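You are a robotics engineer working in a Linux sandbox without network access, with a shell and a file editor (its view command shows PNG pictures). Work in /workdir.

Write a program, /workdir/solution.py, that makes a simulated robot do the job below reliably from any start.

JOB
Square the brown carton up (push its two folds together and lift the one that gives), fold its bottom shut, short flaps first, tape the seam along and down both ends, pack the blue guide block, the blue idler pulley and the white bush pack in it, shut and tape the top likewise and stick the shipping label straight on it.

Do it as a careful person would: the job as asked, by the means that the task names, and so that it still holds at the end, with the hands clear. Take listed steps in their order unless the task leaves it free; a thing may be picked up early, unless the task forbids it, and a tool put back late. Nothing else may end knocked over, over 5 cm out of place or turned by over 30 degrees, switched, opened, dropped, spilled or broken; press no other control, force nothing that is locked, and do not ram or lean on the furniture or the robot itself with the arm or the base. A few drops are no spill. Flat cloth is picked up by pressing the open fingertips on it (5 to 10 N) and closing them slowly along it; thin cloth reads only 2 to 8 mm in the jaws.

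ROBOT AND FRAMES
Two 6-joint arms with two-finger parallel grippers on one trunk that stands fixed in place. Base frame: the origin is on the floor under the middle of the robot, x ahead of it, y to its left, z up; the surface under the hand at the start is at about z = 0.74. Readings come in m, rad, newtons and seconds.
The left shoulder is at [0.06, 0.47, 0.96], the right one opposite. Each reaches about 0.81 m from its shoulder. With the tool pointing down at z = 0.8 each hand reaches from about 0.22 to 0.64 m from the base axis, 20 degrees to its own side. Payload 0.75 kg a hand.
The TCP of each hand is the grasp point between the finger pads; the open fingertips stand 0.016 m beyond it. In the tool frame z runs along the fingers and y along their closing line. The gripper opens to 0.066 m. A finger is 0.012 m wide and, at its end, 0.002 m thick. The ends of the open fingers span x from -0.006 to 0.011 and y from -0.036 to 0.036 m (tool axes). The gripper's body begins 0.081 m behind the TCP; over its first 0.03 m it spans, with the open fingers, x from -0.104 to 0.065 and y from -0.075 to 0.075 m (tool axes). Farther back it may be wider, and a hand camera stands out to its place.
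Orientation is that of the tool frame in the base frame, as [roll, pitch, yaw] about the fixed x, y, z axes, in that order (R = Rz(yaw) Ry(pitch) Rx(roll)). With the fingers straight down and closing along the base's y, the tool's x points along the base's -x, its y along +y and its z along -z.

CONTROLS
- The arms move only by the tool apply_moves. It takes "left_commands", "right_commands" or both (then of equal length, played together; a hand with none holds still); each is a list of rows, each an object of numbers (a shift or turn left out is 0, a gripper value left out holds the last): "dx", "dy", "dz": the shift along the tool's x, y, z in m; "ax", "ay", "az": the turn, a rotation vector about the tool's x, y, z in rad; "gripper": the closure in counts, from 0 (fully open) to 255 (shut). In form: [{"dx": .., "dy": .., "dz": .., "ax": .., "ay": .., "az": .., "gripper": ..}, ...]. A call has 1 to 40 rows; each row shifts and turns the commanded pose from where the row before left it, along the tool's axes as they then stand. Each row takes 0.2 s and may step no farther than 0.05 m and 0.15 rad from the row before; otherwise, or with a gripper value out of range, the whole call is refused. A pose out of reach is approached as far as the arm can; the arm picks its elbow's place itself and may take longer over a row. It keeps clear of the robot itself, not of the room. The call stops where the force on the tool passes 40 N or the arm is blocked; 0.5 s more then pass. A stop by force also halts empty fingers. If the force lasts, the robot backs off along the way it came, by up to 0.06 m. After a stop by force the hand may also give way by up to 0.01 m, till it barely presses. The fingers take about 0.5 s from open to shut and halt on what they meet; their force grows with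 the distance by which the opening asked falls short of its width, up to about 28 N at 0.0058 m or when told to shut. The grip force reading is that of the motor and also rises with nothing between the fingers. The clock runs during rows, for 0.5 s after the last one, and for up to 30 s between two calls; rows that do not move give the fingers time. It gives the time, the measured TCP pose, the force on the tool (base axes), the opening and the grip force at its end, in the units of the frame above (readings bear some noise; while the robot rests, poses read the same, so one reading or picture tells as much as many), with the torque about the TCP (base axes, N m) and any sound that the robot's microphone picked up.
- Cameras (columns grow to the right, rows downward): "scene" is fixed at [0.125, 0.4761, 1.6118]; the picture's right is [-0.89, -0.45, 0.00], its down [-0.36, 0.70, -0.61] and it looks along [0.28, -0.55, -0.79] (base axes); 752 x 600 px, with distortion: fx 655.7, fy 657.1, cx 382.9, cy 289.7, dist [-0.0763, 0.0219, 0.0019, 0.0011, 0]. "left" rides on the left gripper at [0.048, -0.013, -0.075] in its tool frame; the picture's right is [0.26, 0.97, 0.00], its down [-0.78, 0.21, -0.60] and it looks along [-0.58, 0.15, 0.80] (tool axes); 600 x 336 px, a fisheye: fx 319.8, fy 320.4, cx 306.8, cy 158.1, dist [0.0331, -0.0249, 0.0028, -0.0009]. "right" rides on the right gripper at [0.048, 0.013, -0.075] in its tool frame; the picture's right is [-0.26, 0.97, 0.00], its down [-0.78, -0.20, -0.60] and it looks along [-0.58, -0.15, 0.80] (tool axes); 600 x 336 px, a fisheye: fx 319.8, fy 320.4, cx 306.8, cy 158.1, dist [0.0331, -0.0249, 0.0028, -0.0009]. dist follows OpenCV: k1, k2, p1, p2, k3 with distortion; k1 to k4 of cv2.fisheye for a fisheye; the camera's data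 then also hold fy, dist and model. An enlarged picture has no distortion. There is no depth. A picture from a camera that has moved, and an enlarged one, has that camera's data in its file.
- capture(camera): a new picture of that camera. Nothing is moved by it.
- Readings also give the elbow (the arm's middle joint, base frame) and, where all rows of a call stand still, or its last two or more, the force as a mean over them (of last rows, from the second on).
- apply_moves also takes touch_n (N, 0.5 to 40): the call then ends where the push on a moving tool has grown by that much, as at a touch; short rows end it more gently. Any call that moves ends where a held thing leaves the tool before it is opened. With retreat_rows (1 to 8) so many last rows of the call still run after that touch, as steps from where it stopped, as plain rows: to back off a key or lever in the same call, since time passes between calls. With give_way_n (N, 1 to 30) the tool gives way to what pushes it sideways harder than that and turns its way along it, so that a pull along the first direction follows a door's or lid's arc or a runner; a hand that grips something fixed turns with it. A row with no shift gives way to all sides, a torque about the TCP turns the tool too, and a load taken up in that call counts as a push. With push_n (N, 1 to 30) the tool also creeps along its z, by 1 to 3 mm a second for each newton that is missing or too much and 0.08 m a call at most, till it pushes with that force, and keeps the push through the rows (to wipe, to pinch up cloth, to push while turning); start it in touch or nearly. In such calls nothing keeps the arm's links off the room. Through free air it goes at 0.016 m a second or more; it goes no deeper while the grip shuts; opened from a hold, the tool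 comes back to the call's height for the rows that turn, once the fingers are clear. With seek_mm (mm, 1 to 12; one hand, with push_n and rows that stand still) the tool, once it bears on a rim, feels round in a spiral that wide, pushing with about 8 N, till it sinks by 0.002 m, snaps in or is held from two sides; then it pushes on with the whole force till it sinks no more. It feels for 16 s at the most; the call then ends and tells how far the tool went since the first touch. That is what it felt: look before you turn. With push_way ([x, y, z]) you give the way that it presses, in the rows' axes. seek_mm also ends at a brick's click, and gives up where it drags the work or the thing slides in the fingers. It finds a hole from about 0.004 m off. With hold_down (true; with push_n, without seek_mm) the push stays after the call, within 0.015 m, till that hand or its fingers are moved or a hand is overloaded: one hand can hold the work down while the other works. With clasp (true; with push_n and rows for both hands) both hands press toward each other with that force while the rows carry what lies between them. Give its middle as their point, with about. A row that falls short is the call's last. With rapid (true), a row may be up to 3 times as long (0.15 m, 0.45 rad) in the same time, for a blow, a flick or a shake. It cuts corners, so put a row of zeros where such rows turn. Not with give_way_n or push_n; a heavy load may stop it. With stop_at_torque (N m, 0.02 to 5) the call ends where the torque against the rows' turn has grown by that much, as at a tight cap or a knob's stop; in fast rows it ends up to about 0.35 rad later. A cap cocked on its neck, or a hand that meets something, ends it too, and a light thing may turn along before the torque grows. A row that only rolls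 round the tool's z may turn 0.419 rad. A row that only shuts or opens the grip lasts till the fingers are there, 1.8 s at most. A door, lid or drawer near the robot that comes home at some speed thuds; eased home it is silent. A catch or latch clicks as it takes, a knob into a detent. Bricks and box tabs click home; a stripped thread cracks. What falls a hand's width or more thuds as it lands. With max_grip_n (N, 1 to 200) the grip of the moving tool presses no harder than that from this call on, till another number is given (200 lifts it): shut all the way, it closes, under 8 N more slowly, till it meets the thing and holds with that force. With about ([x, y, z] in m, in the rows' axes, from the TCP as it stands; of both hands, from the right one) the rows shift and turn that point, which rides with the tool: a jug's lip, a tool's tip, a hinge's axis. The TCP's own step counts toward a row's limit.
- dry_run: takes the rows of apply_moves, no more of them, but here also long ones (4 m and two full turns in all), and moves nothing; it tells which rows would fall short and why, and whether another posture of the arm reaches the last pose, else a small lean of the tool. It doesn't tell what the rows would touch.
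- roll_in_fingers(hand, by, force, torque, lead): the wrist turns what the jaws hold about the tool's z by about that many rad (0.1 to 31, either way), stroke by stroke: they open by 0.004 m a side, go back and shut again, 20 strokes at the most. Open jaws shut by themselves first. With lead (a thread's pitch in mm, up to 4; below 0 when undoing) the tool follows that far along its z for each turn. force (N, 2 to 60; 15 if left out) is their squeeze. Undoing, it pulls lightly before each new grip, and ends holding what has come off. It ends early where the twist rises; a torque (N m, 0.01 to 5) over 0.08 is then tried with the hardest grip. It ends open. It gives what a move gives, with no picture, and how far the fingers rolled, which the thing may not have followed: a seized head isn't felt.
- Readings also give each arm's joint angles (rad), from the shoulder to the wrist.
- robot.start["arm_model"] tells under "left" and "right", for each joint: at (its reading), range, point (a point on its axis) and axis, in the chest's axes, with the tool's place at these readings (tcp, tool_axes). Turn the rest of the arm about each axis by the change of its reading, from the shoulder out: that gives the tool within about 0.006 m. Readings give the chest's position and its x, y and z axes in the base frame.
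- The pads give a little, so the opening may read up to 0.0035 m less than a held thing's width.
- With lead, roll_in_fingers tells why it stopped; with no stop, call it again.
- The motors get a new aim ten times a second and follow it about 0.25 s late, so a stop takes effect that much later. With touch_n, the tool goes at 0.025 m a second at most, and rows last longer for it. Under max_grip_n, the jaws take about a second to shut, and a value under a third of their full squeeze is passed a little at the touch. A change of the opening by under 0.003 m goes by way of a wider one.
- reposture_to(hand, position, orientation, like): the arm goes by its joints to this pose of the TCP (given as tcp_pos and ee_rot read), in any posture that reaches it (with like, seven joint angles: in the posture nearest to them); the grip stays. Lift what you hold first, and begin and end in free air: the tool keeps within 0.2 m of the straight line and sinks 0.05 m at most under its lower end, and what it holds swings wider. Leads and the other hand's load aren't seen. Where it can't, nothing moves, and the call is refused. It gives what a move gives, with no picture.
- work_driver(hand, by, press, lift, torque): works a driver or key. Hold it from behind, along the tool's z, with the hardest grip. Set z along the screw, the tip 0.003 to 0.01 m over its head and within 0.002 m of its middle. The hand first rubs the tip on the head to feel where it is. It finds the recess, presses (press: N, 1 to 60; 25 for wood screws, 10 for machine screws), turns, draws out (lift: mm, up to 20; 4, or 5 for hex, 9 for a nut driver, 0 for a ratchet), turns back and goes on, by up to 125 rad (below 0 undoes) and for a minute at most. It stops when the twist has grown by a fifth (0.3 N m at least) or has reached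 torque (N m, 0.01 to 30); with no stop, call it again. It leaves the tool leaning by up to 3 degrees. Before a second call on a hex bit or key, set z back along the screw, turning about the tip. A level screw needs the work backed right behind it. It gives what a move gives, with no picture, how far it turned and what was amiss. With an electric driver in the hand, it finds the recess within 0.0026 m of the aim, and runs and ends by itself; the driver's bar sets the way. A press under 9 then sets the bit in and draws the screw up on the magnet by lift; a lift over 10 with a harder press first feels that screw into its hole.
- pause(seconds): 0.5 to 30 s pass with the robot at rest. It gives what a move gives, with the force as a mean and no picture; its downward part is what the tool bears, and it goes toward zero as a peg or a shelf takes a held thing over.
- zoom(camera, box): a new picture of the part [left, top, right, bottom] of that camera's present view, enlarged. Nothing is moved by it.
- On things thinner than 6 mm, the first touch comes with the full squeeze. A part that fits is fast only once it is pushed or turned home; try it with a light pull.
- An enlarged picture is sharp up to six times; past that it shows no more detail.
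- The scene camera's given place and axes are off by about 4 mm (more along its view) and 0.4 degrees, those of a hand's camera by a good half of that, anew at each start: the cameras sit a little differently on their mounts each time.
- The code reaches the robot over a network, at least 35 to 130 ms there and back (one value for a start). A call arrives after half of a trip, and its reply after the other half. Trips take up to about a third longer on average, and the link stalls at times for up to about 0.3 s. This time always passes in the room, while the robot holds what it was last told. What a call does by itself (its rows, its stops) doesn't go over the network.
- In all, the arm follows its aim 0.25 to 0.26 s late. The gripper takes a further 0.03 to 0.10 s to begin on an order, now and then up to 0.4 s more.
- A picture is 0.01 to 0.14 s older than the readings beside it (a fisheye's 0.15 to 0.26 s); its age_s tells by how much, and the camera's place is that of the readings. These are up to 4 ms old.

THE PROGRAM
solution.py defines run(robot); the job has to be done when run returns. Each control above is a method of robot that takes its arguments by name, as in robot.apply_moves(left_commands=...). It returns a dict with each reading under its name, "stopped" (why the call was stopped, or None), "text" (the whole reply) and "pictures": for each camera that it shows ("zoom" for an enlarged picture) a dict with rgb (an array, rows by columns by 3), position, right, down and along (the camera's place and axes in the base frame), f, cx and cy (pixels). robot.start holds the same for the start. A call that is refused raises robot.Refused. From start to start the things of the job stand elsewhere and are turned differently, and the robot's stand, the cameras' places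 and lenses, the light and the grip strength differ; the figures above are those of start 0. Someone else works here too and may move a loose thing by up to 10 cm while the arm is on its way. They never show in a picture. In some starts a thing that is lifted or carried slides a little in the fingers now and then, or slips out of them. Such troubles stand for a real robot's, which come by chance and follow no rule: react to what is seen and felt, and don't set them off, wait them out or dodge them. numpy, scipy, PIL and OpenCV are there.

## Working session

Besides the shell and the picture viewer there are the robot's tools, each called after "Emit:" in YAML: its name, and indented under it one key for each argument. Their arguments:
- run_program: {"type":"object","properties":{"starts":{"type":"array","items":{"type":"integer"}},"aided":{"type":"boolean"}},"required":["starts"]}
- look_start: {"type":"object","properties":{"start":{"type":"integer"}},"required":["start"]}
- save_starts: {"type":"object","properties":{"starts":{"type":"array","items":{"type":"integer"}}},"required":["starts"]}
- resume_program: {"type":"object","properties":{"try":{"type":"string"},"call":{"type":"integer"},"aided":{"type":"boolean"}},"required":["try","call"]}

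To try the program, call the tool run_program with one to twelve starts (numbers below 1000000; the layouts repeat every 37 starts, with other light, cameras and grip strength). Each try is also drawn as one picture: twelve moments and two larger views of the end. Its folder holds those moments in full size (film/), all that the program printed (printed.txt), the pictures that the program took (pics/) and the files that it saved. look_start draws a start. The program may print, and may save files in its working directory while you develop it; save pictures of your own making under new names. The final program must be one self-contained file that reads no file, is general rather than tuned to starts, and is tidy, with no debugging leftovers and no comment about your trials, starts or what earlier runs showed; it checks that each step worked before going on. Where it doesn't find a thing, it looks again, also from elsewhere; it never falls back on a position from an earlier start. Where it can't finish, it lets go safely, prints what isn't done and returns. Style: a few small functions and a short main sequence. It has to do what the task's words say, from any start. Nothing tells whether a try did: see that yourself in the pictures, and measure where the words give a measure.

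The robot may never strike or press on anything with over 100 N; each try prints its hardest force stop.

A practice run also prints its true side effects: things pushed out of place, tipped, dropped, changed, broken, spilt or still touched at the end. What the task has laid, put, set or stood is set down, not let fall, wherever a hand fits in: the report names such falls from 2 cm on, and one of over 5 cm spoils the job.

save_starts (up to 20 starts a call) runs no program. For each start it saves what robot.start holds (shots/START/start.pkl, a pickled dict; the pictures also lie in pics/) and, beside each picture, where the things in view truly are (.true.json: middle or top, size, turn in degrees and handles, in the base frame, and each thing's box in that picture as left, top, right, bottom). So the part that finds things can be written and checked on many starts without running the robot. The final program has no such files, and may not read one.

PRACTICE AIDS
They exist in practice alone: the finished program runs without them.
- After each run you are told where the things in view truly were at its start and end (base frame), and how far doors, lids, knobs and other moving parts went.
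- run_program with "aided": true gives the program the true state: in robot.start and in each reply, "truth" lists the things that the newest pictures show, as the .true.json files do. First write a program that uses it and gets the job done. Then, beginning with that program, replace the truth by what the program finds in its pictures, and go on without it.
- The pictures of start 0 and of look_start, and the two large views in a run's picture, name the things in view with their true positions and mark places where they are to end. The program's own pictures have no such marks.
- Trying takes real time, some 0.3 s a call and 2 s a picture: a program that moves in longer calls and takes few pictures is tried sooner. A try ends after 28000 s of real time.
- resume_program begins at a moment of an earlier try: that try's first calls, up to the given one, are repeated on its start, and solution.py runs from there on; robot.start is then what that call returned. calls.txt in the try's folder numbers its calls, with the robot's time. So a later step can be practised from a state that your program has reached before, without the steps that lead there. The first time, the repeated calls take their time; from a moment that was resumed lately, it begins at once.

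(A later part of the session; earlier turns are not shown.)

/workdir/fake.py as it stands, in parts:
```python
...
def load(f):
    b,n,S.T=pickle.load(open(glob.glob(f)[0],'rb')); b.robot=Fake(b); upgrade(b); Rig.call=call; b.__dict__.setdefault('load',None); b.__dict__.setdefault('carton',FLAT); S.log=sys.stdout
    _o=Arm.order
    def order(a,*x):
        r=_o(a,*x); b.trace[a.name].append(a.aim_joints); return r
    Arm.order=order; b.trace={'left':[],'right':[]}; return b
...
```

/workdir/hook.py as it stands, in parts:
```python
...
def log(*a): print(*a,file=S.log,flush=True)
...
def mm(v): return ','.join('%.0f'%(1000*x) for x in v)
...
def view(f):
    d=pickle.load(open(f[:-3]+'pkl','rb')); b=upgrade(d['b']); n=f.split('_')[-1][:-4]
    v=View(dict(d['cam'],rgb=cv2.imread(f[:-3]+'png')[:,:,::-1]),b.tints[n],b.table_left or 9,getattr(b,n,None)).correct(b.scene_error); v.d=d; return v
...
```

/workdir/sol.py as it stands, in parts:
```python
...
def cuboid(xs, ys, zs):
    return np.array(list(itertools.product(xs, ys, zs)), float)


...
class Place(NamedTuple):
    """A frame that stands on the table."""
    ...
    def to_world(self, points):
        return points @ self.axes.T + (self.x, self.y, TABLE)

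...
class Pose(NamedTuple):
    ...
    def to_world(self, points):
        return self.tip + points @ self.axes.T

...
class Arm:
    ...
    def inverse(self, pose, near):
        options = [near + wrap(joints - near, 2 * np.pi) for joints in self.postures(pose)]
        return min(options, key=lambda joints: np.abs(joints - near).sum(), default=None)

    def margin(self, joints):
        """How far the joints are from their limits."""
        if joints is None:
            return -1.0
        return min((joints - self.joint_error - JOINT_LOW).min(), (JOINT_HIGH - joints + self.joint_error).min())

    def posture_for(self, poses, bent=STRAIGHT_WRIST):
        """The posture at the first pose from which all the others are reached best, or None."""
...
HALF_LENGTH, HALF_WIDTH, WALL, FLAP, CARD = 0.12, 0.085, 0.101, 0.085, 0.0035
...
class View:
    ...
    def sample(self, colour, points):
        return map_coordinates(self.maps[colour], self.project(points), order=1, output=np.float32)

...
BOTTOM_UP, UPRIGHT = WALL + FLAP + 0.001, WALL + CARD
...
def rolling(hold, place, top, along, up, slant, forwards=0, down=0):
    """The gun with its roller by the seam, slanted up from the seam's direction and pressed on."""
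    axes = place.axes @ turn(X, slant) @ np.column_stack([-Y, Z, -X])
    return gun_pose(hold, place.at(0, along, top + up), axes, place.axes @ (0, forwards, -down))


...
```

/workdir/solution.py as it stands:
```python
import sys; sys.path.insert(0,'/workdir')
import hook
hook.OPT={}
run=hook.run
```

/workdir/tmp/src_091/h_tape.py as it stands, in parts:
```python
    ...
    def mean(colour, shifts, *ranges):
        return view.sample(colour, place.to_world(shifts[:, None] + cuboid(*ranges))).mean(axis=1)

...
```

View /workdir/tmp/a.png

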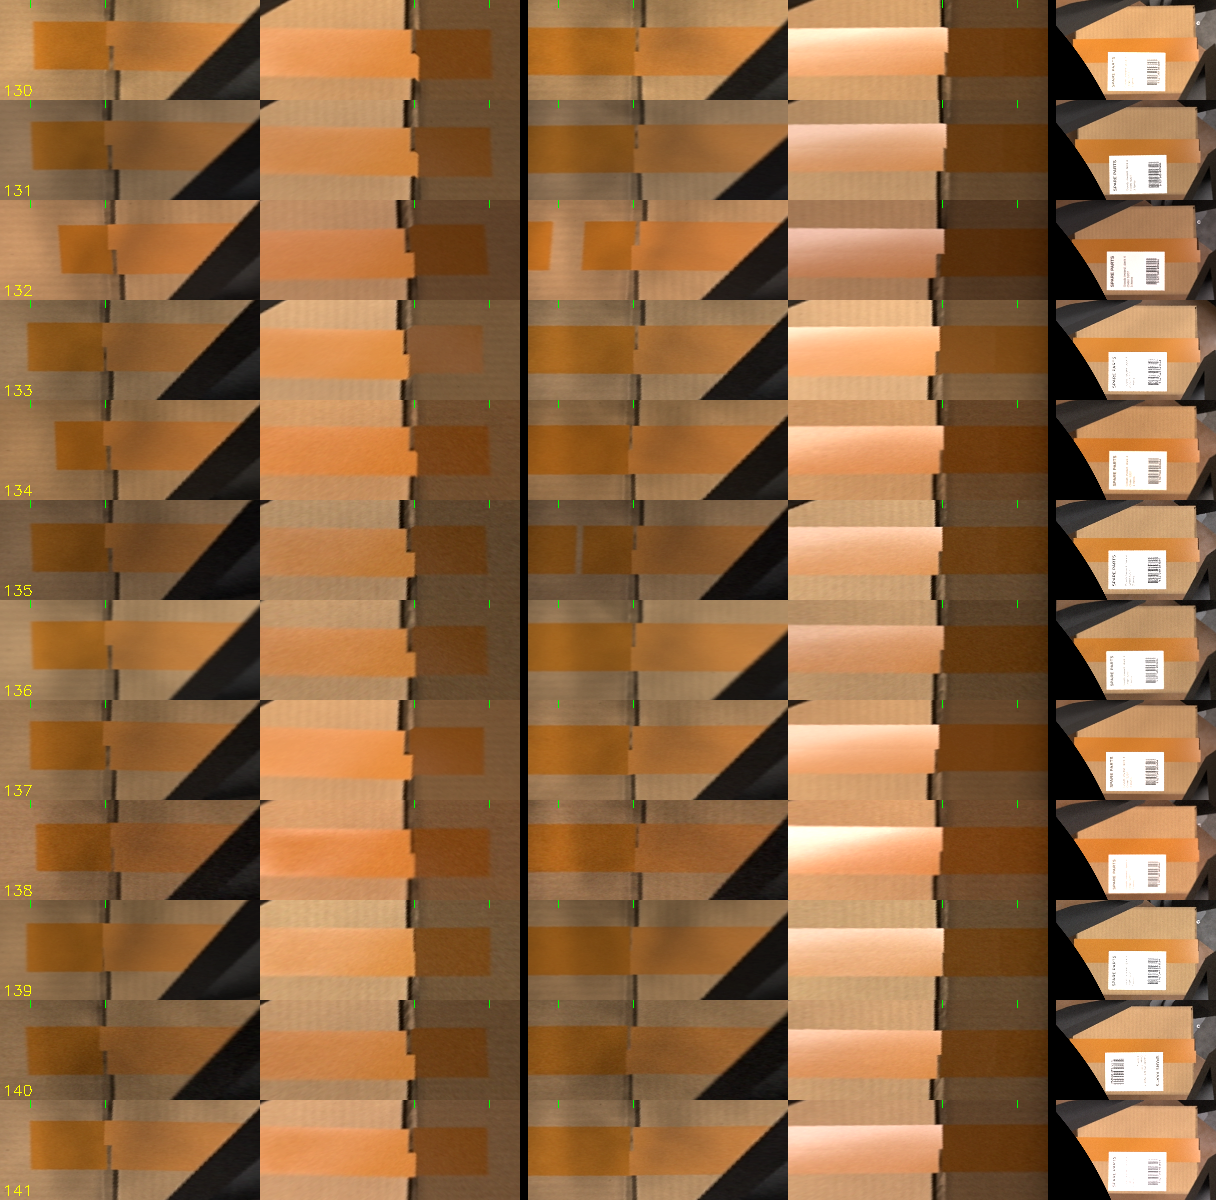

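```bash
cd /workdir && cat src/h_tape.py; for s in 132 134 135 130; do echo == $s; grep ROLLER runs/114_start$s/log.txt | sed 's/||.*//; s/ [a-z_<]* | l/ l/' | cut -c1-210 | awk 'NR<=5 || (NR>=9 && NR<=13)'; done
```

```text
# ------------------------------------------------------------------ taping

ROLLER_RADIUS, HANDLE_END = 0.013, vec(-0.18, -0.027, 0.029)
SHOWN = -0.135, 0.045, 95
TAPE_LEG = np.linspace(0.005, 0.045, 12)


def rolling(hold, place, top, along, up, slant, forwards=0, down=0):
    """The gun with its roller by the seam, slanted up from the seam's direction and pressed on."""
    axes = place.axes @ turn(X, slant) @ np.column_stack([-Y, Z, -X])
    return gun_pose(hold, place.at(0, along, top + up), axes, place.axes @ (0, forwards, -down))


def tape_ways(hold, place, top):
    """For the right end, the top and the left end: the gun's way there, its way along, and which way it presses."""
    edge, lift = HALF_LENGTH + CARD, ROLLER_RADIUS
    end = edge + lift
    faces = (([(-end - 0.03, 0.02, 148), (-end - 0.02, -0.042, 148), (-end, -0.042, 148, 8)],
              [(-end, 0.008, 150, 8), (-end, 0.034, 145, 4)], Y),
             ([(-0.1, 0.03, 115), (-0.1, lift, 98, 0, 11)], [(-0.04, lift, 88, 0, 11)], -Z),
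             ([], [(edge, lift, 80, 0, 11)], -Z),
             ([(end + 0.004, lift, 60), (end + 0.002, -0.01, 38), (end - 0.006, -0.014, 33, -8)],
              [(end - 0.006, -0.068, 33, -8), (end + 0.02, -0.065, 35), (end + 0.07, -0.05, 60), (end + 0.1, 0, 80)], -Y))
    return [([rolling(hold, place, top, *stage) for stage in there], [rolling(hold, place, top, *stage) for stage in along],
             place.axes @ way) for there, along, way in faces]


def pressing_top(arm, place, top, x, y, swing, gap, force):
    """Waypoints that bring the fingertips down on the shut carton."""
    down = Pose(place.at(x, y, top + 0.006), arm.radial(place.at(), 48 + min(swing, 0) / 3, swing), gap, -force * Z, speed=SLOW)
    return within_reach(arm, [down.slack(0.09 * Z), down.slack(0.05 * Z), down.but(0.02 * Z), down])


def seen_hold(bench, place, top):
    """How the gun lies in the right hand, from where the left camera sees its roller over the seam; or None."""
    def taped(across, low, high):
        patch = cuboid(across, [SHOWN[0]], top + SHOWN[1] + np.arange(low, high, 0.002))
        return view.sample("tape", place.to_world(shifts[:, None] + patch)).mean(axis=1)

    view = bench.look(bench.left)
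    shifts = cuboid(np.arange(-0.05, 0.05, 0.001), [0], np.arange(-0.03, 0.03, 0.002))
    band, flank = np.arange(-0.022, 0.023, 0.002), np.arange(0.025, 0.032, 0.002)
    merit = taped(band, -0.01, 0.02) - taped([*flank, *-flank], -0.01, 0.02) - taped(band, -0.022, -0.013)
    if merit.max() < 0.4:
        return None
    across, _, up = shifts[merit.argmax()] - (bench.right.pose.tip - bench.right.aim.tip) @ place.axes
    droop = rotation(-Y * across / (ROLLER - HANDLE_END)[0])
    return Pose(HANDLE_END + droop @ (GUN_HOLD.tip - HANDLE_END) + up * X, droop @ GUN_HOLD.axes)


def roll_tape(bench, faces, aside):
    """Roll the gun over the faces unless it snags or is lost; the left hand steps aside for it half way."""
    left, right = bench.arms

    def follows(way):
        return bench.move({right: way}) and has_gun(right) and (right.aim.tip - right.pose.tip) @ faces[0][2] < 0.03

    for there, along, push in faces:
        if there:
            right.trim = ZERO
            if not follows(there):
                return
        else:
            bench.move({left: aside})
        bench.bear(right, push)
        if not follows(along):
            return


def run_tape(bench, place, top):
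    left, right = bench.arms
    beside, shown = rolling(GUN_HOLD, place, top, -0.19, 0.07, 90), rolling(GUN_HOLD, place, top, *SHOWN)
    astride = pressing_top(left, place, top, 0, 0.07, 15, OPEN, 11)
    aside = pressing_top(left, place, top, 0.065, 0.02, -25, SHUT, 13)
    take_gun(bench)
    bench.travel({left: astride + aside}, TABLE + top + 0.11)
    bench.move({left: astride})
    bench.travel({right: sum((there + along for there, along, _ in tape_ways(GUN_HOLD, place, top)), [beside, shown])}, TABLE)
    bench.move({right: [shown]})
    hold = has_gun(right) and seen_hold(bench, place, top)
    if hold:
        roll_tape(bench, tape_ways(hold, place, top), [astride[1], astride[1].but(gap=SHUT), *aside[1:]])
    above = rolling(GUN_HOLD, place, top, np.clip(place.to_local(right.aim.tip)[1], -0.18, 0.18), 0.07, 90)
    bench.move({right: [above]})
    bench.move({left: [left.aim.slack(0.05 * Z), aside[0].but(place.axes @ (0.1, 0.04, 0), speed=FAST)]})
    bench.fold_up(left)
    bench.move({right: [beside.but(speed=0.12)]})


def view_of_end(bench, arm, place, height):
    """A view of the carton's end wall on the arm's side, at this height."""
    target = place.at(0, arm.side * HALF_LENGTH, height)
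    for out, up, across, roll in itertools.product((0.14, 0.1), (0.15, 0.2, 0.26), (0, -0.06, -0.12, 0.06), (0, 40, -40, 90, -90)):
        pose = eye_pose(arm, target + place.axes @ (across, arm.side * out, up), target, roll)
        if pose.tip[2] > bench.headroom - 0.01 and arm.reaches(pose):
            bench.travel({arm: [pose]}, HIGH)
            view = bench.look(arm)
            bench.fold_up(arm)
            return view
    raise Failed("the end of the carton cannot be looked at")


def shows_tape(view, place, alongs, heights):
    """Whether the middle of a face is warmer in colour, or more glossy, than the card to both sides of it."""
    def excess(tone):
        values = view.sample(tone, place.to_world(cuboid((-0.012, 0.012, -0.05, 0.05), alongs, heights))).reshape(2, 2, -1)
        return values[0].max(axis=0) - values[1].max(axis=0)

    return np.mean((excess("warm") > 0.08) | (excess("light") > 0.15)) > 0.7


def is_taped(bench, arm, place, top):
    """Whether tape runs along the arm's half of the seam and down that end."""
    view, end = view_of_end(bench, arm, place, top - 0.03), arm.side * (HALF_LENGTH + CARD)
    return shows_tape(view, place, np.linspace(end / 3, end, 16), [top]) and shows_tape(view, place, [end], top - TAPE_LEG)


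def tape_seam(bench, top):
    place = placed(bench, STATION, top, LONG_IN)
    for _ in range(6):
        run_tape(bench, place, top)
        put_gun(bench, GUN_PARK)
        place = placed(bench, STATION, top, FLAPS_DOWN)
        if all(is_taped(bench, arm, place, top) for arm in bench.arms):
            return
    raise Failed("the tape does not stick")
== 132
[240] 514s l 335,-105,935 e -2,-1,2 f -2,5,20 o65 | r 550,-310,1157 e 2,0,-13 f 2,0,-6 o22 ROLLER -1,-187,52 sl90 hand91 F 1,-1,-6 t87 
[241] 516s l 335,-105,935 e -2,-1,2 f -2,5,19 o65 | r 523,-280,1137 e 1,0,-4 f 5,1,-2 o22 ROLLER -0,-132,37 sl95 hand95 F 5,-2,-2 t88 
[244] 523s l 335,-106,936 e -2,-1,3 f -5,6,21 o65 | r 606,-374,941 e 1,-5,-10 f 12,-9,-5 o22 ROLLER 4,-137,-57 sl147 hand149 F 3,-14,-5 t89 
[245] 524s l 335,-106,936 e -2,-1,3 f -3,4,20 o65 | r 607,-371,947 e 2,-3,-4 f -2,-5,-4 o22 ROLLER 6,-138,-54 sl146 hand148 F -4,-3,-4 t89 
[246] 526s l 335,-106,935 e -2,-2,2 f -2,2,19 o65 | r 604,-353,1025 e 1,12,-10 f 3,-0,-7 o22 ROLLER 7,-127,17 sl143 hand147 F 2,-2,-7 t88 
[250] 538s l 419,-100,936 e 1,-1,3 f 2,-2,20 o0 | r 448,-193,1118 e -0,-3,-1 f 2,0,6 o22 ROLLER 4,-33,13 sl89 hand87 F 2,-1,6 t90 
[251] 539s l 420,-101,937 e 2,-2,4 f 3,-2,21 o0 | r 448,-193,1118 e -0,-3,-1 f 2,0,6 o22 ROLLER 4,-33,13 sl89 hand87 F 2,-1,6 t90 
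[252] 542s l 420,-101,937 e 2,-2,4 f 3,-2,23 o0 | r 323,-50,1119 e 1,-1,-3 f -0,-2,1 o22 ROLLER -6,126,10 sl78 hand79 F -2,-2,1 t88 
[253] 546s l 420,-100,936 e 1,-2,3 f 2,-2,22 o0 | r 236,54,1034 e 7,-3,-5 f -1,-1,-3 o22 ROLLER -10,136,-23 sl34 hand31 F -2,-0,-3 t88 
[254] 547s l 420,-100,936 e 1,-2,3 f 2,-1,22 o0 | r 239,50,1027 e 10,-6,-12 f -3,11,-5 o23 ROLLER -16,136,-35 sl36 hand30 F 5,11,-5 t88 
== 134
[218] 508s l 339,-111,934 e -3,-3,1 f -2,2,20 o64 | r 553,-318,1156 e 3,-1,-14 f 3,0,-6 o22 ROLLER 3,-187,54 sl91 hand91 F 2,-2,-6 t89 
[219] 509s l 339,-111,934 e -3,-3,1 f -2,2,20 o64 | r 525,-286,1137 e 1,1,-4 f 6,1,-1 o22 ROLLER 5,-132,38 sl95 hand96 F 6,-3,-1 t90 
[222] 516s l 339,-111,934 e -3,-3,1 f -4,4,20 o64 | r 602,-377,937 e -0,-1,-12 f 12,-8,-5 o22 ROLLER 5,-137,-60 sl146 hand149 F 4,-14,-5 t89 
[223] 517s l 339,-111,934 e -3,-3,1 f -3,3,20 o64 | r 601,-377,937 e -1,-1,-11 f 8,-6,-6 o22 ROLLER 5,-137,-60 sl146 hand149 F 2,-10,-6 t89 
[224] 519s l 339,-111,934 e -3,-3,1 f -2,2,19 o64 | r 598,-362,1022 e -2,11,-11 f 1,-0,-6 o24 ROLLER 6,-132,6 sl139 hand147 F 1,-1,-6 t91 
[228] 532s l 426,-106,936 e 2,-2,3 f 2,-1,20 o0 | r 450,-201,1118 e 0,-3,2 f 2,0,9 o22 ROLLER -1,-33,12 sl90 hand88 F 2,-1,9 t90 
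[229] 532s l 426,-106,936 e 2,-2,3 f -1,0,20 o0 | r 449,-200,1117 e -0,-2,2 f 1,-1,4 o22 ROLLER 0,-33,12 sl90 hand88 F -0,-1,4 t90 
[230] 536s l 426,-106,936 e 2,-2,3 f 0,0,22 o0 | r 333,-57,1121 e 6,-3,3 f 0,-3,9 o22 ROLLER 2,111,12 sl77 hand78 F -2,-3,9 t88 
[231] 540s l 426,-106,936 e 2,-2,3 f 1,-1,20 o0 | r 247,47,1031 e 9,-4,-5 f -2,-3,-6 o24 ROLLER -16,137,-37 sl39 hand31 F -4,-1,-6 t90 
[232] 540s l 426,-106,936 e 1,-2,3 f 1,1,21 o0 | r 249,44,1025 e 11,-7,-11 f -2,11,-3 o25 ROLLER -25,136,-46 sl40 hand31 F 5,10,-3 t90 
== 135
[198] 455s l 338,-106,935 e -4,-2,2 f -2,3,20 o65 | r 552,-316,1156 e 2,-2,-14 f 0,-0,-7 o22 ROLLER -17,-192,50 sl90 hand91 F -0,-0,-7 t85 
[199] 457s l 338,-106,935 e -4,-2,2 f -3,2,20 o65 | r 524,-283,1136 e 1,-0,-6 f 5,2,-2 o22 ROLLER -11,-136,34 sl95 hand95 F 6,-2,-2 t86 
[202] 464s l 338,-106,934 e -4,-2,1 f -4,4,21 o65 | r 605,-373,938 e -1,-2,-12 f 12,-9,-5 o22 ROLLER -1,-137,-58 sl148 hand149 F 4,-15,-5 t89 
[203] 464s l 338,-106,934 e -4,-2,1 f -2,3,20 o65 | r 605,-373,939 e -0,-3,-11 f 5,-5,-6 o22 ROLLER -1,-137,-58 sl148 hand149 F 0,-6,-6 t89 
[204] 466s l 338,-106,934 e -4,-2,1 f -3,2,18 o65 | r 603,-353,1023 e -1,14,-11 f 1,-0,-6 o22 ROLLER 5,-123,23 sl146 hand147 F 0,-1,-6 t88 
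[208] 479s l 423,-101,934 e -0,-1,1 f 0,-1,18 o0 | r 455,-195,1120 e 3,-4,3 f 3,1,8 o22 ROLLER 0,-43,12 sl88 hand87 F 3,-1,8 t88 
[209] 480s l 423,-101,934 e -0,-1,1 f 2,-1,20 o0 | r 455,-195,1120 e 3,-4,3 f 3,0,9 o22 ROLLER 0,-43,12 sl88 hand87 F 2,-1,9 t88 
[210] 484s l 423,-101,933 e -1,-1,0 f 2,-1,20 o0 | r 338,-53,1122 e 8,-5,3 f 1,-3,10 o22 ROLLER 5,107,13 sl77 hand78 F -1,-3,10 t88 
[211] 487s l 423,-101,934 e -0,-1,1 f 1,-2,20 o0 | r 242,57,1029 e 3,-1,-8 f -4,-2,-4 o22 ROLLER -3,135,-32 sl35 hand32 F -4,1,-4 t88 
[212] 488s l 423,-101,934 e -0,-1,1 f 2,-2,21 o0 | r 243,57,1026 e 3,-1,-11 f -4,13,-3 o23 ROLLER -4,136,-36 sl36 hand32 F 5,13,-3 t87 
== 130
[206] 472s l 338,-108,936 e -2,-2,3 f -2,3,20 o65 | r 547,-320,1155 e 3,-1,-15 f 0,-0,-7 o22 ROLLER -18,-188,56 sl91 hand91 F -0,-0,-7 t85 
[207] 473s l 338,-108,936 e -2,-2,3 f -2,3,22 o65 | r 521,-288,1137 e 2,0,-5 f 6,0,-0 o22 ROLLER -16,-137,40 sl95 hand95 F 5,-4,-0 t86 
[210] 480s l 338,-108,935 e -3,-1,2 f -3,4,22 o65 | r 597,-377,936 e 1,-4,-11 f 12,-9,-5 o22 ROLLER -2,-136,-55 sl148 hand149 F 3,-14,-5 t88 
[211] 481s l 338,-108,935 e -3,-1,2 f -2,3,21 o65 | r 598,-376,940 e 2,-3,-7 f -2,-4,-3 o22 ROLLER -2,-136,-53 sl147 hand148 F -4,-2,-3 t89 
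[212] 483s l 338,-108,935 e -3,-2,2 f -1,1,19 o65 | r 594,-358,1019 e 0,13,-12 f 1,-0,-6 o22 ROLLER 3,-124,20 sl145 hand147 F 0,-1,-6 t88 
[216] 496s l 424,-106,935 e 2,-2,2 f 2,-3,23 o0 | r 451,-199,1114 e 1,-4,3 f 2,-0,7 o22 ROLLER 1,-42,13 sl89 hand88 F 1,-1,7 t90 
[217] 496s l 424,-106,936 e 2,-2,3 f 3,-3,24 o0 | r 450,-199,1115 e 0,-4,4 f -0,-1,4 o22 ROLLER -1,-41,13 sl89 hand88 F -1,-0,4 t89 
[218] 500s l 424,-106,936 e 2,-2,3 f 2,-2,24 o0 | r 337,-52,1116 e 6,-2,3 f 1,-3,9 o22 ROLLER 7,111,12 sl79 hand78 F -1,-3,9 t88 
[219] 504s l 425,-106,937 e 2,-2,4 f 3,-3,23 o0 | r 246,54,1030 e 1,1,-4 f -4,1,-3 o23 ROLLER 3,135,-28 sl38 hand33 F -2,3,-3 t88 
[220] 504s l 425,-105,936 e 2,-2,3 f 2,-2,22 o0 | r 246,55,1029 e 1,1,-5 f -4,4,-3 o23 ROLLER 3,135,-28 sl38 hand33 F -1,6,-3 t88 
```

```bash
cd /workdir && cat tmp/ends.py; cat tmp/legs.py; cat build.py; grep -A12 -E "^\[241\]" runs/114_start132/log.txt | cut -c1-100
```

```text
"""unrolled tape track (both legs + seam) from the last check pictures of each taping, and the label"""
import sys; sys.path.insert(0,'/workdir')
from hook import *
import glob
def rect(v,P):
    r,c=v.project(P); return cv2.remap(np.ascontiguousarray(v.picture['rgb'][:,:,::-1]),c.astype('f4'),r.astype('f4'),cv2.INTER_LINEAR)
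rows=[]
for lg in sorted(sum((glob.glob(f'runs/{a}*/log.txt') for a in sys.argv[1:]),[])):
    d=lg[:-8]; step=0; pics={}
    for l in open(lg):
        if l.startswith('====='): step=int(l.split()[1])
        elif ' pic ' in l and ('view_of_end' in l or 'look_closely<stick_label' in l): pics[step,l.split()[2]]=f"{d}/my/{int(l[1:l.index(']')]):03d}_{l.split()[2]}.pkl"
    row=[]
    for step,top in (7,BOTTOM_UP),(14,UPRIGHT):
        for n,side in ('left',1),('right',-1):
            if (step,n) not in pics: row.append(np.zeros((100,260,3),'u1')); continue
            v=view(pics[step,n]); P=v.d['b'].places['carton']; s,x=np.meshgrid(np.arange(260)*.0008,np.arange(-50,50)*.001); e=HALF_LENGTH+CARD
            im=rect(v,P.to_world(np.stack([x,side*np.minimum(s,e),top-np.maximum(s-e,0)],-1)))
            for k in e,e+.06: im[:8,int(k/.0008)]=(0,255,0)
            row.append(im[:,::-side])
        row.append(np.zeros((100,8,3),'u1'))
    if (15,'right') in pics:
        v=view(pics[15,'right']); P=v.d['b'].places['carton']; y,x=np.meshgrid(np.arange(-80,80)*.002,np.arange(-50,50)*.002); row.append(rect(v,P.to_world(np.stack([x,y,0*x+UPRIGHT],-1))))
    else: row.append(np.zeros((100,160,3),'u1'))
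    im=np.clip(np.hstack(row)*1.4,0,255).astype('u1'); cv2.putText(im,d.split('start')[1],(2,95),0,.5,(0,255,255),1); rows.append(im)
cv2.imwrite('tmp/a.png',np.vstack(rows))
import sys,glob; sys.path.insert(0,'/workdir')
from hook import *
ims=[]
for f in sys.argv[2:]:
    v=view(f); b=v.d['b']; p=b.places['carton']; top=float(sys.argv[1]); side=v.arm.side
    xs=np.arange(-.09,.09,.0005); zs=np.arange(.01,-.11,-.0005)
    P=np.stack([*np.meshgrid(xs,zs)],-1); P=np.stack([P[...,0],np.full(P.shape[:2],side*.1235),top+P[...,1]],-1)
    r,c=v.project(p.to_world(P)); im=cv2.remap(v.picture['rgb'][:,:,::-1].copy(),c.astype('f4'),r.astype('f4'),1)
    for z in range(0,110,10): cv2.line(im,(0,20+2*z),(12 if z%50 else 30,20+2*z),(0,0,255))
    ims.append(im); t=v.sample('tape',p.to_world(P))[:,150:210].mean(1); print(f,zs[t>.5].min())
cv2.imwrite('tmp/a.png',np.hstack(ims))
"""build.py final | lib | [run_dir step] [stop=step] [x=func]: writes sol.py and solution.py (x: function of extra.py run at the end)"""
import sys,glob
src='\n\n'.join(open(f).read() for f in sorted(glob.glob('/workdir/src/*.py')))
open('/workdir/sol.py','w').write(src)
a=[x for x in sys.argv[1:] if '=' not in x]; o=dict(x.split('=') for x in sys.argv[1:] if '=' in x)
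if a==['lib']: sys.exit()
if a!=['final']:
    if a:
        o['step']=a[-1]; o['resume']=[]
        for d in a[:-1]:
            for f in sorted(glob.glob(f'/workdir/runs/{d}/state/{a[-1]}@*.pkl') or glob.glob(f'/workdir/runs/{d}_*/state/{a[-1]}@*.pkl')):
                o['resume'].append(f); print('try',f.split('/')[-3],'call',int(f.split('@')[1][:-4]))
    src=f"import sys; sys.path.insert(0,'/workdir')\nimport hook\nhook.OPT={o!r}\nrun=hook.run\n"
open('/workdir/solution.py','w').write(src)
[241] 516s run_tape<tape_seam | l 335,-105,935 e -2,-1,2 f -2,5,19 o65 | r 523,-280,1137 e 1,0,-4 f 
[243] pic left seen_hold<run_tape
[244] 523s follows<roll_tape | l 335,-106,936 e -2,-1,3 f -5,6,21 o65 | r 606,-374,941 e 1,-5,-10 f 
[245] 524s bear<roll_tape | l 335,-106,936 e -2,-1,3 f -3,4,20 o65 | r 607,-371,947 e 2,-3,-4 f -2,-
  ! call 246 follows<roll_tape  {'heard': 'rip'}
[246] 526s follows<roll_tape | l 335,-106,935 e -2,-2,2 f -2,2,19 o65 | r 604,-353,1025 e 1,12,-10 f
  ! call 247 follows<roll_tape  {'heard': 'rip'}
[247] 529s follows<roll_tape | l 335,-106,935 e -2,-2,2 f -0,0,19 o65 | r 508,-260,1111 e -0,-2,-1 f
[248] 530s bear<roll_tape | l 335,-106,935 e -2,-2,2 f -1,1,18 o65 | r 508,-261,1111 e 0,-2,-1 f 3,-
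  ! call 249 follows<roll_tape  {'heard': 'rip'}
[249] 532s follows<roll_tape | l 335,-106,935 e -2,-2,2 f -4,3,19 o65 | r 448,-193,1119 e 0,-3,-1 f 
[250] 538s roll_tape<run_tape | l 419,-100,936 e 1,-1,3 f 2,-2,20 o0 | r 448,-193,1118 e -0,-3,-1 f 
[251] 539s bear<roll_tape | l 420,-101,937 e 2,-2,4 f 3,-2,21 o0 | r 448,-193,1118 e -0,-3,-1 f 2,0,
```

```bash
cd /workdir && cat > tmp/legs.py <<'E'
"""leg lengths (mm) in every end picture: L/R per taping"""
import sys,glob; sys.path.insert(0,'/workdir')
from hook import *
def leg(f,top):
    v=view(f); p=v.d['b'].places['carton']; side=v.arm.side; zs=np.arange(.012,.075,.001)
    w=v.sample('warm',p.to_world(cuboid((-.012,0,.012,-.05,.05,.055),[side*(HALF_LENGTH+CARD)],top-zs))).reshape(2,3,-1).mean(1); e=w[0]-w[1]
    lo=np.where(e<max(.04,.5*np.median(e[:15])))[0]
    return int(zs[lo[0]]*1000) if len(lo) else 99
for lg in sorted(sum((glob.glob(f'runs/{a}*/log.txt') for a in sys.argv[1:]),[])):
    d=lg[:-8]; step=0; o=''
    for l in open(lg):
        if l.startswith('====='):
            step=int(l.split()[1])
            if step in (7,14): o+=' |'
        elif ' pic ' in l and 'view_of_end<is_taped' in l:
            n=l.split()[2]; o+=f" {n[0]}{leg(f'{d}/my/{int(l[1:l.index(chr(93))]):03d}_{n}.pkl',BOTTOM_UP if step==7 else UPRIGHT)}"
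    print(d[5:],o)
E
python3 tmp/legs.py 110 113 114
```

```text
110_start39  | l64 r54 | l12 l99 r99
110_start47  | l57 r58 | l99 r99
110_start48  | l12 l57 r58 | l99 r99
110_start49  | l58 r63 | l99 r99
110_start50  | l60 r59 | l99 r99
110_start51  | l74 r48 | l99 r99
110_start54  | l59 r58 | l99 r99
110_start56  | l58 r57 | l99 r99
110_start61  | l74 r45 | l99 r99
110_start66  | l57 r61 | l99 r99
110_start69  | l62 r56 | l99 r99
110_start71  | l61 r58 | l99 r99
113_start112  | l62 r58 | l99 r99
113_start113  | l60 r58 | l99 r99
113_start114  | l63 r56 | l99 r99
113_start115  | l61 r58 | l99 r99
113_start116  | l62 r54 | l99 r99
113_start117  | l63 r57 | l99 r99
113_start118  | l61 r61 | l99 r99
113_start119  | l53 r64 | l99 r99
113_start120  | l63 r58 | l99 r99
113_start126  | l62 r56 | l99 r99
113_start127  | l58 r58
113_start129  | l60 r60 | l99 r99
114_start130  | l57 r61 | l99 r99
114_start131  | l58 r62 | l99 r99
114_start132  | l36 r58 | l40 r99
114_start133  | l62 r56 | l99 r99
114_start134  | l39 r60 | l99 r99
114_start135  | l58 r58 | l40 r99
114_start136  | l58 r59 | l99 r99
114_start137  | l60 r56 | l99 r99
114_start138  | l55 r60 | l99 r99
114_start139  | l62 r61 | l99 r99
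114_start140  | l62 r58 | l99 r99
114_start141  | l60 r59 | l99 r99
```

```bash
cd /workdir && cat > tmp/wb.py <<'E'
import sys,glob,re
for lg in sorted(sum((glob.glob(f'runs/{a}*/log.txt') for a in sys.argv[1:]),[])):
    L=[l for l in open(lg) if 'roll_tape' in l and l[0]=='[']
    idx=[i for i,l in enumerate(L) if 'roll_tape<run_tape' in l]
    for i in idx:
        o=''
        for l in L[i+2:i+6]:
            m=re.search(r'\| r \S+ e (\S+) f \S+ (o\d+) ROLLER (\S+) sl(\d+) hand(\d+) F (\S+) t(\d+)',l)
            if m: o+=' | %-11s %s %-12s d%-2d F%-3s'%(m[1],m[2],m[3],int(m[4])-int(m[5]),m[6].split(',')[1])
        print(lg[14:-8].ljust(3),o[:126])
E
python3 tmp/wb.py 110_start39 110_start48 114
```

```text
39   | 7,-2,1      o22 -4,104,13    d-1 F-3  | 3,-1,-6     o23 -9,136,-33   d6  F2   | 4,-2,-11    o24 -12,135,-38  d7  F9   | 2,-
39   | 7,-3,5      o22 -8,101,12    d-1 F-2  | 9,-5,-10    o24 -44,132,-46  d9  F-1  | 10,-10,-14  o25 -51,130,-51  d10 F11  | 4,-
39   | 6,-3,0      o22 2,106,12     d-1 F-2  | 4,-3,-8     o24 -3,136,-35   d7  F1   | 2,-5,-14    o24 -4,136,-40   d7  F14  | 2,-
48   | 7,-3,-0     o22 2,111,12     d0  F-3  | 4,-0,-8     o23 -5,136,-30   d4  F-1  | 5,-2,-10    o23 -5,137,-34   d6  F13  | 1,0
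48   | 6,-2,0      o22 -1,116,12    d0  F-2  | 5,-3,-7     o23 -5,137,-29   d4  F-0  | 5,-5,-12    o23 -4,137,-35   d6  F12  | 5,-
130  | 6,-2,3      o22 7,111,12     d1  F-3  | 1,1,-4      o23 3,135,-28    d5  F3   | 1,1,-5      o23 3,135,-28    d5  F6   | -0,
130  | 5,-2,-1     o22 3,113,12     d0  F-2  | -0,-1,-8    o23 -1,137,-27   d5  F1   | 1,-1,-9     o23 -0,136,-25   d4  F5   | -2,
131  | 5,-1,-1     o22 12,111,12    d0  F-2  | -1,1,-6     o23 5,136,-25    d4  F2   | -0,0,-7     o23 6,136,-26    d5  F2   | -2,
131  | 7,-2,-1     o22 8,107,12     d0  F-3  | -0,0,-9     o23 2,137,-28    d5  F2   | 0,0,-9      o23 2,137,-28    d5  F2   | -1,
132  | 1,-1,-3     o22 -6,126,10    d-1 F-2  | 7,-3,-5     o22 -10,136,-23  d3  F-0  | 10,-6,-12   o23 -16,136,-35  d6  F11  | 2,-
132  | 5,-3,-0     o22 1,113,12     d-1 F-3  | 3,-4,-10    o23 -14,136,-29  d3  F0   | 5,-9,-17    o23 -28,137,-42  d7  F11  | -2,
133  | 7,-2,-1     o22 10,109,12    d-1 F-3  | 4,-1,-9     o22 7,135,-29    d3  F2   | 4,-1,-10    o23 5,135,-30    d3  F10  | 3,1
133  | 5,-5,-2     o22 2,106,12     d-1 F-3  | 2,-4,-11    o23 -6,137,-32   d4  F1   | 2,-6,-15    o23 -8,135,-36   d5  F11  | -1,
134  | 6,-3,3      o22 2,111,12     d-1 F-3  | 9,-4,-5     o24 -16,137,-37  d8  F-1  | 11,-7,-11   o25 -25,136,-46  d9  F10  | 5,-
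134  | 7,-4,-1     o22 2,105,12     d-1 F-4  | 5,-4,-9     o24 -6,137,-35   d7  F-1  | 8,-9,-15    o25 -22,138,-49  d10 F11  | 3,-
135  | 8,-5,3      o22 5,107,13     d-1 F-3  | 3,-1,-8     o22 -3,135,-32   d3  F1   | 3,-1,-11    o23 -4,136,-36   d4  F13  | 1,1
135  | 11,-5,-2    o22 -3,103,12    d-1 F-4  | 6,-2,-7     o23 -19,135,-28  d4  F-1  | 8,-7,-12    o23 -29,134,-36  d6  F13  | 4,-
136  | 6,-3,-0     o22 6,111,12     d1  F-2  | 2,0,-6      o23 4,136,-26    d4  F3   | 2,-0,-6     o23 4,135,-25    d5  F8   | -0,
136  | 5,-3,-2     o22 1,108,12     d0  F-3  | -0,-0,-7    o23 -3,136,-26   d4  F3   | -0,0,-7     o23 -2,136,-25   d4  F2   | -2,
137  | 7,-4,6      o22 9,108,12     d0  F-2  | 2,-0,-7     o23 5,134,-33    d3  F0   | 2,-1,-8     o23 6,135,-35    d4  F8   | -1,
137  | 9,-8,2      o22 4,102,12     d-1 F-3  | 3,-4,-9     o23 1,136,-37    d5  F2   | 2,-4,-11    o23 1,136,-39    d5  F14  | 3,-
138  | 4,-2,-2     o22 6,112,12     d1  F-3  | 1,1,-5      o23 10,136,-25   d6  F2   | 1,1,-5      o23 10,136,-25   d6  F6   | -3,
138  | 5,-4,-4     o22 6,111,12     d2  F-3  | 0,-0,-5     o23 2,136,-22    d5  F3   | 0,-0,-5     o23 2,136,-22    d5  F4   | 0,0
139  | 5,-4,-1     o22 5,108,12     d0  F-3  | -0,0,-5     o23 3,136,-28    d4  F3   | -0,0,-5     o23 3,136,-28    d4  F4   | -2,
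139  | 6,-5,-0     o22 3,108,12     d0  F-3  | 1,-2,-7     o23 -2,136,-30   d6  F3   | 2,-4,-12    o23 -5,137,-37   d8  F12  | 2,-
140  | 8,-2,0      o22 7,110,12     d-1 F-3  | 5,-1,-8     o23 0,135,-29    d4  F1   | 6,-3,-14    o24 0,135,-37    d6  F11  | 2,-
140  | 6,-2,0      o22 8,114,12     d0  F-4  | 4,-1,-7     o23 1,136,-27    d4  F0   | 4,-3,-12    o24 3,137,-34    d6  F10  | 2,-
141  | 8,-4,-3     o22 4,107,12     d-1 F-3  | 6,-4,-7     o23 2,136,-31    d7  F1   | 7,-7,-15    o24 1,135,-40    d7  F13  | 3,-
141  | 7,-3,-5     o22 -0,104,12    d0  F-3  | 6,-4,-11    o24 -7,138,-34   d8  F0   | 5,-7,-17    o24 -10,136,-41  d8  F13  | 3,-
```

```bash
cd /workdir && cat fake.py; sed -n '/^class Rig/,/def send/p' src/a_core.py; sed -n '/def legs_to/,/^class Rig/p' src/a_core.py; grep -n "ROLLER\b\|^GUN\|GUN =" -A1 src/b_vision.py | head -20
```

```text
"""offline kinematic run of a step: fake.py state.pkl 'code using b' """
import sys,pickle,glob
from hook import *
class Fake:
    def __init__(s,b): s.b=b; s.t=0
def call(b,control,**k):
    for a in b.arms:
        a.read_joints=a.aim_joints-a.joint_error; a.gap=a.sent_gap
    if control=='apply_moves': b.robot.t+=.2*len(next(iter(k.values())))+.6
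    return {'stopped':None}
def load(f):
    b,n,S.T=pickle.load(open(glob.glob(f)[0],'rb')); b.robot=Fake(b); upgrade(b); Rig.call=call; b.__dict__.setdefault('load',None); b.__dict__.setdefault('carton',FLAT); S.log=sys.stdout
    _o=Arm.order
    def order(a,*x):
        r=_o(a,*x); b.trace[a.name].append(a.aim_joints); return r
    Arm.order=order; b.trace={'left':[],'right':[]}; return b
def report(b):
    for a in b.arms:
        q=np.array(b.trace[a.name]); b.trace[a.name]=[]
        if len(q): print(a.name,'margin %.2f'%min(map(a.margin,q)),'min|q5| %.2f'%abs(q[:,4]).min(),q.min(0).round(2),q.max(0).round(2),'t',round(b.robot.t))
class Rig:
    """Both arms, moved together. A plan maps each arm that moves to its waypoints."""

    def __init__(self, robot):
        self.robot = robot
        self.left, self.right = self.arms = Arm("left", 1, robot.start), Arm("right", -1, robot.start)
        self.heard = ""

    def other(self, arm):
        return self.right if arm is self.left else self.left

    def call(self, control, **arguments):
        reply = getattr(self.robot, control)(**arguments)
        if "left_tcp_pos" in reply:
            for arm in self.arms:
                arm.read(reply)
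        self.heard += str(reply.get("heard", ""))
        return reply

    def ran_on(self, reply, moved):
        """Whether a move ran without a stop. A stop slackens both arms, so a resting one presses anew."""
        if reply["stopped"]:
            pressing = {arm: [arm.aim] for arm in self.arms if arm not in moved and arm.aim.push.any()}
            for arm in self.arms:
                arm.forget_aim()
            if pressing:
                self.move(pressing)
        return not reply["stopped"]

    def send(self, steps):
    def legs_to(self, poses, over):
        """Swing joint by joint to the first pose, with the fingertips above a height on the way."""
        goal = self.posture_for(poses, STRAIGHT_WRIST * self.reaches(*poses))
        if goal is None:
            raise Failed(f"the {self.name} hand cannot work at {poses[-1].tip.round(3)}")
        legs = [[self.raised(joints, over) for joints in leg] for leg in joint_legs(self.aim_joints, goal)]
        legs[-1].append(goal)
        gap, self.trim = self.aim.gap if poses[0].gap is None else poses[0].gap, ZERO
        return [[self.order(self.forward(joints).but(gap=gap), joints) for joints in leg] for leg in legs]


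class Rig:
6:ROLLER = vec(0.11, -0.061, 0.029)
7-
--
40:GUN = Thing("tape gun", "gun", [ROLL, cuboid((-0.188, -0.06), (-0.038, -0.016), (0.014, 0.044))], 0.45, 0.1)
41-UNDER_PLATE = GUN._replace(solids=[ROLL[ROLL[:, 1] > 0.01], np.minimum(GUN.solids[1], (-0.083, 1, 1))])
```

```bash
cd /workdir && cat > tmp/slant.py <<'E'
import sys; sys.path.insert(0,'/workdir')
from fake import *
b=load('runs/114_start132/state/7@*'); a=b.right; a.joint_error*=0
for top in BOTTOM_UP,UPRIGHT:
  for sl in 33,27,22,17,12:
    o=[]
    for dx,dy,dw in (0,0,0),(-.02,0,0),(0,.02,0),(.02,0,0),(0,0,4.7),(0,0,-4.7),(-.015,.015,4.7):
        P=Place(STATION.x+dx,STATION.y+dy,STATION.yaw+dw); end=HALF_LENGTH+CARD+.013
        q=a.posture_for([rolling(GUN_HOLD,P,top,-end,-.042,148),rolling(GUN_HOLD,P,top,0,.013,90)])
        m=9; st=9
        for s in (0,.013,110),(0,.013,80),(end,.013,60),(end,-.01,sl+5),(end-.012,-.014,sl),(end-.012,-.068,sl),(end+.02,-.065,sl+2),(end+.07,-.05,60):
            p=rolling(GUN_HOLD,P,top,*s); q2=a.inverse(p,q); m=min(m,a.margin(q2)); q=q if q2 is None else q2
            if s[1]==-.068: q0=q; p0=p
            st=min(st,min(max(x-STAND_FRONT,z-STAND_TOP) for x,_,z in p.to_world(HAND_BODY)))
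        o.append('%.2f/%d'%(m,st*1000))
        if not (dx or dy or dw): first=f'{q0.round(2)} tip {mm(p0.tip)} lowest {p0.to_world(HAND_BODY)[:,2].min():.3f} handle {mm(p0.to_world((HANDLE_END-GUN_HOLD.tip)@GUN_HOLD.axes))}'
    print(round(top,2),sl,first,*o)
E
python3 tmp/slant.py
```

```text
0.19 33 [ 1.59  0.72  1.11 -1.15  1.55  0.68] tip 246,49,982 lowest 0.950 handle 167,111,1045 0.43/89 0.42/89 0.27/89 0.43/89 0.55/89 0.16/89 0.48/89
0.19 27 [ 1.61  0.82  1.02 -1.2   1.61  0.63] tip 238,58,968 lowest 0.927 handle 156,126,1021 0.32/66 0.31/66 0.08/66 0.32/66 0.45/66 -1.00/66 0.38/66
0.19 22 [ 1.63  0.9   0.95 -1.25  1.66  0.58] tip 233,65,955 lowest 0.907 handle 147,136,999 0.22/46 0.20/46 -1.00/46 0.22/46 0.37/46 -1.00/46 0.29/46
0.19 17 [ 1.64  0.99  0.87 -1.3   1.7   0.53] tip 228,71,942 lowest 0.887 handle 140,145,976 0.10/26 0.07/26 -1.00/26 0.12/26 0.29/26 -1.00/26 0.20/26
0.19 12 [ 1.65  1.08  0.79 -1.35  1.74  0.47] tip 224,77,928 lowest 0.867 handle 135,152,953 -0.08/6 -1.00/6 -1.00/6 -0.02/6 0.20/6 -1.00/6 0.10/6
0.1 33 [ 1.59  0.83  1.19 -1.16  1.47  0.86] tip 246,49,899 lowest 0.867 handle 167,111,963 0.33/7 0.33/7 0.24/7 0.33/7 0.44/7 0.20/7 0.38/7
0.1 27 [ 1.61  0.94  1.07 -1.2   1.55  0.79] tip 238,58,885 lowest 0.844 handle 156,126,938 0.21/-15 0.20/-15 0.09/-15 0.21/-15 0.33/-15 0.03/-15 0.27/-15
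0.1 22 [ 1.63  1.04  0.97 -1.24  1.61  0.73] tip 233,65,873 lowest 0.824 handle 147,136,917 0.10/-35 0.09/-35 -0.07/-35 0.11/-35 0.24/-35 -1.00/-35 0.16/-35
0.1 17 [ 1.64  1.14  0.85 -1.29  1.66  0.66] tip 228,71,860 lowest 0.804 handle 140,145,894 -0.03/-55 -0.05/-55 -1.00/-55 -0.02/-50 0.14/-55 -1.00/-50 0.05/-55
0.1 12 [ 1.65  1.25  0.72 -1.34  1.72  0.58] tip 224,77,846 lowest 0.784 handle 135,152,870 -1.00/-72 -1.00/-75 -1.00/-72 -1.00/-72 0.04/-75 -1.00/-72 -0.07/-75
```

```bash
cd /workdir && python3 build.py 114_start135 114_start132 114_start134 14 stop=15 fine=roll_tape
```

```text
try 114_start135 call 436
try 114_start132 call 425
try 114_start134 call 407
```

```bash
cd /workdir && cat solution.py && ls runs | tail -3
```

```text
import sys; sys.path.insert(0,'/workdir')
import hook
hook.OPT={'stop': '15', 'fine': 'roll_tape', 'step': '14', 'resume': ['/workdir/runs/114_start135/state/14@436.pkl', '/workdir/runs/114_start132/state/14@425.pkl', '/workdir/runs/114_start134/state/14@407.pkl']}
run=hook.run
114_start139
114_start140
114_start141
```

Emit:
resume_program:
  try: "114_start135"
  call: 436
  aided: true

```text
start 135: the program ran to its end; ended at 1170 s after 61 calls; force stops 0; side effects: none; picture: runs/115_start135/film.png
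truly, at the start (base frame, m): brown carton middle [0.42, -0.065, 0.742], turned -90.0 degrees; blue guide block middle [0.425, 0.102, 0.754], turned -81.0 degrees; brown carton inside top [0.375, -0.065, 0.828], turned -90.0 degrees; blue idler pulley middle [0.292, 0.272, 0.753], turned 116.0 degrees; white bush pack middle [0.423, 0.201, 0.755], turned 147.0 degrees; shipping label middle [0.535, 0.17, 0.815], turned -90.0 degrees; label feeder middle [0.561, 0.17, 0.777], turned -90.0 degrees; brown carton left bottom flap middle [0.33, -0.03, 0.749], turned to 0.0 degrees (shut 90.0, open 0.0); brown carton front bottom flap middle [0.326, -0.065, 0.742], turned to 0.0 degrees (shut 90.0, open 0.0); brown carton left wall middle [0.42, -0.03, 0.749], turned to 2.0 degrees (shut 90.0, open 0.0); brown carton back bottom flap middle [0.326, -0.235, 0.752], turned to 0.0 degrees (shut 90.0, open 0.0); brown carton back wall middle [0.42, -0.235, 0.752], turned to 178.0 degrees (shut 90.0, open 0.0); brown carton left top flap middle [0.51, -0.03, 0.749], turned to 0.0 degrees (shut 90.0, open 0.0); brown carton front top flap middle [0.514, -0.065, 0.742], turned to 0.0 degrees (shut 90.0, open 0.0); brown carton right bottom flap middle [0.33, -0.27, 0.745], turned to -0.0 degrees (shut 90.0, open 0.0); brown carton right wall middle [0.42, -0.27, 0.745], turned to 2.0 degrees (shut 90.0, open 0.0)
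truly, at the end (base frame, m): brown carton middle [0.458, -0.111, 0.792], turned -52.0 degrees; shipping label middle [0.535, 0.17, 0.815], turned -90.0 degrees; brown carton right top flap middle [0.438, -0.228, 0.839], turned to 90.7 degrees (shut 90.0, open 0.0); brown carton back top flap middle [0.357, -0.194, 0.843], turned to 90.1 degrees (shut 90.0, open 0.0); brown carton right wall middle [0.465, -0.262, 0.792], turned to 88.8 degrees (shut 90.0, open 0.0); brown carton back wall middle [0.323, -0.22, 0.792], turned to 91.2 degrees (shut 90.0, open 0.0); red tape gun middle [0.486, -0.625, 0.769], turned 0.0 degrees; brown carton front top flap middle [0.424, -0.137, 0.843], turned to 90.3 degrees (shut 90.0, open 0.0); brown carton left top flap middle [0.343, -0.103, 0.838], turned to 91.9 degrees (shut 90.0, open 0.0)
truly, parts that move: brown carton left bottom flap turns from 90 (shut) to 0 (open) degrees: 0 at the start, 0 to 150.6 on the way, 89.8 at the end; brown carton front bottom flap turns from 90 (shut) to 0 (open) degrees: 0 at the start, 0 to 90.3 on the way, 90 at the end; brown carton left wall turns from 90 (shut) to 0 (open) degrees: 2 at the start, 2 to 135 on the way, 88.8 at the end; brown carton back bottom flap turns from 90 (shut) to 0 (open) degrees: 0 at the start, 0 to 90.5 on the way, 90 at the end; brown carton back wall turns from 90 (shut) to 0 (open) degrees: 178 at the start, 45 to 178 on the way, 91.2 at the end; brown carton left top flap turns from 90 (shut) to 0 (open) degrees: 0 at the start, 0 to 150.7 on the way, 91.9 at the end; brown carton front top flap turns from 90 (shut) to 0 (open) degrees: 0 at the start, -0.7 to 90.4 on the way, 90.3 at the end; brown carton right bottom flap turns from 90 (shut) to 0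 (open) degrees: -0 at the start, -0 to 158.1 on the way, 89.7 at the end
DONE 1170s call 497 C 390,-166,792 y38 up90 p0 w89 bt90 ft90 lt91 rt90
```

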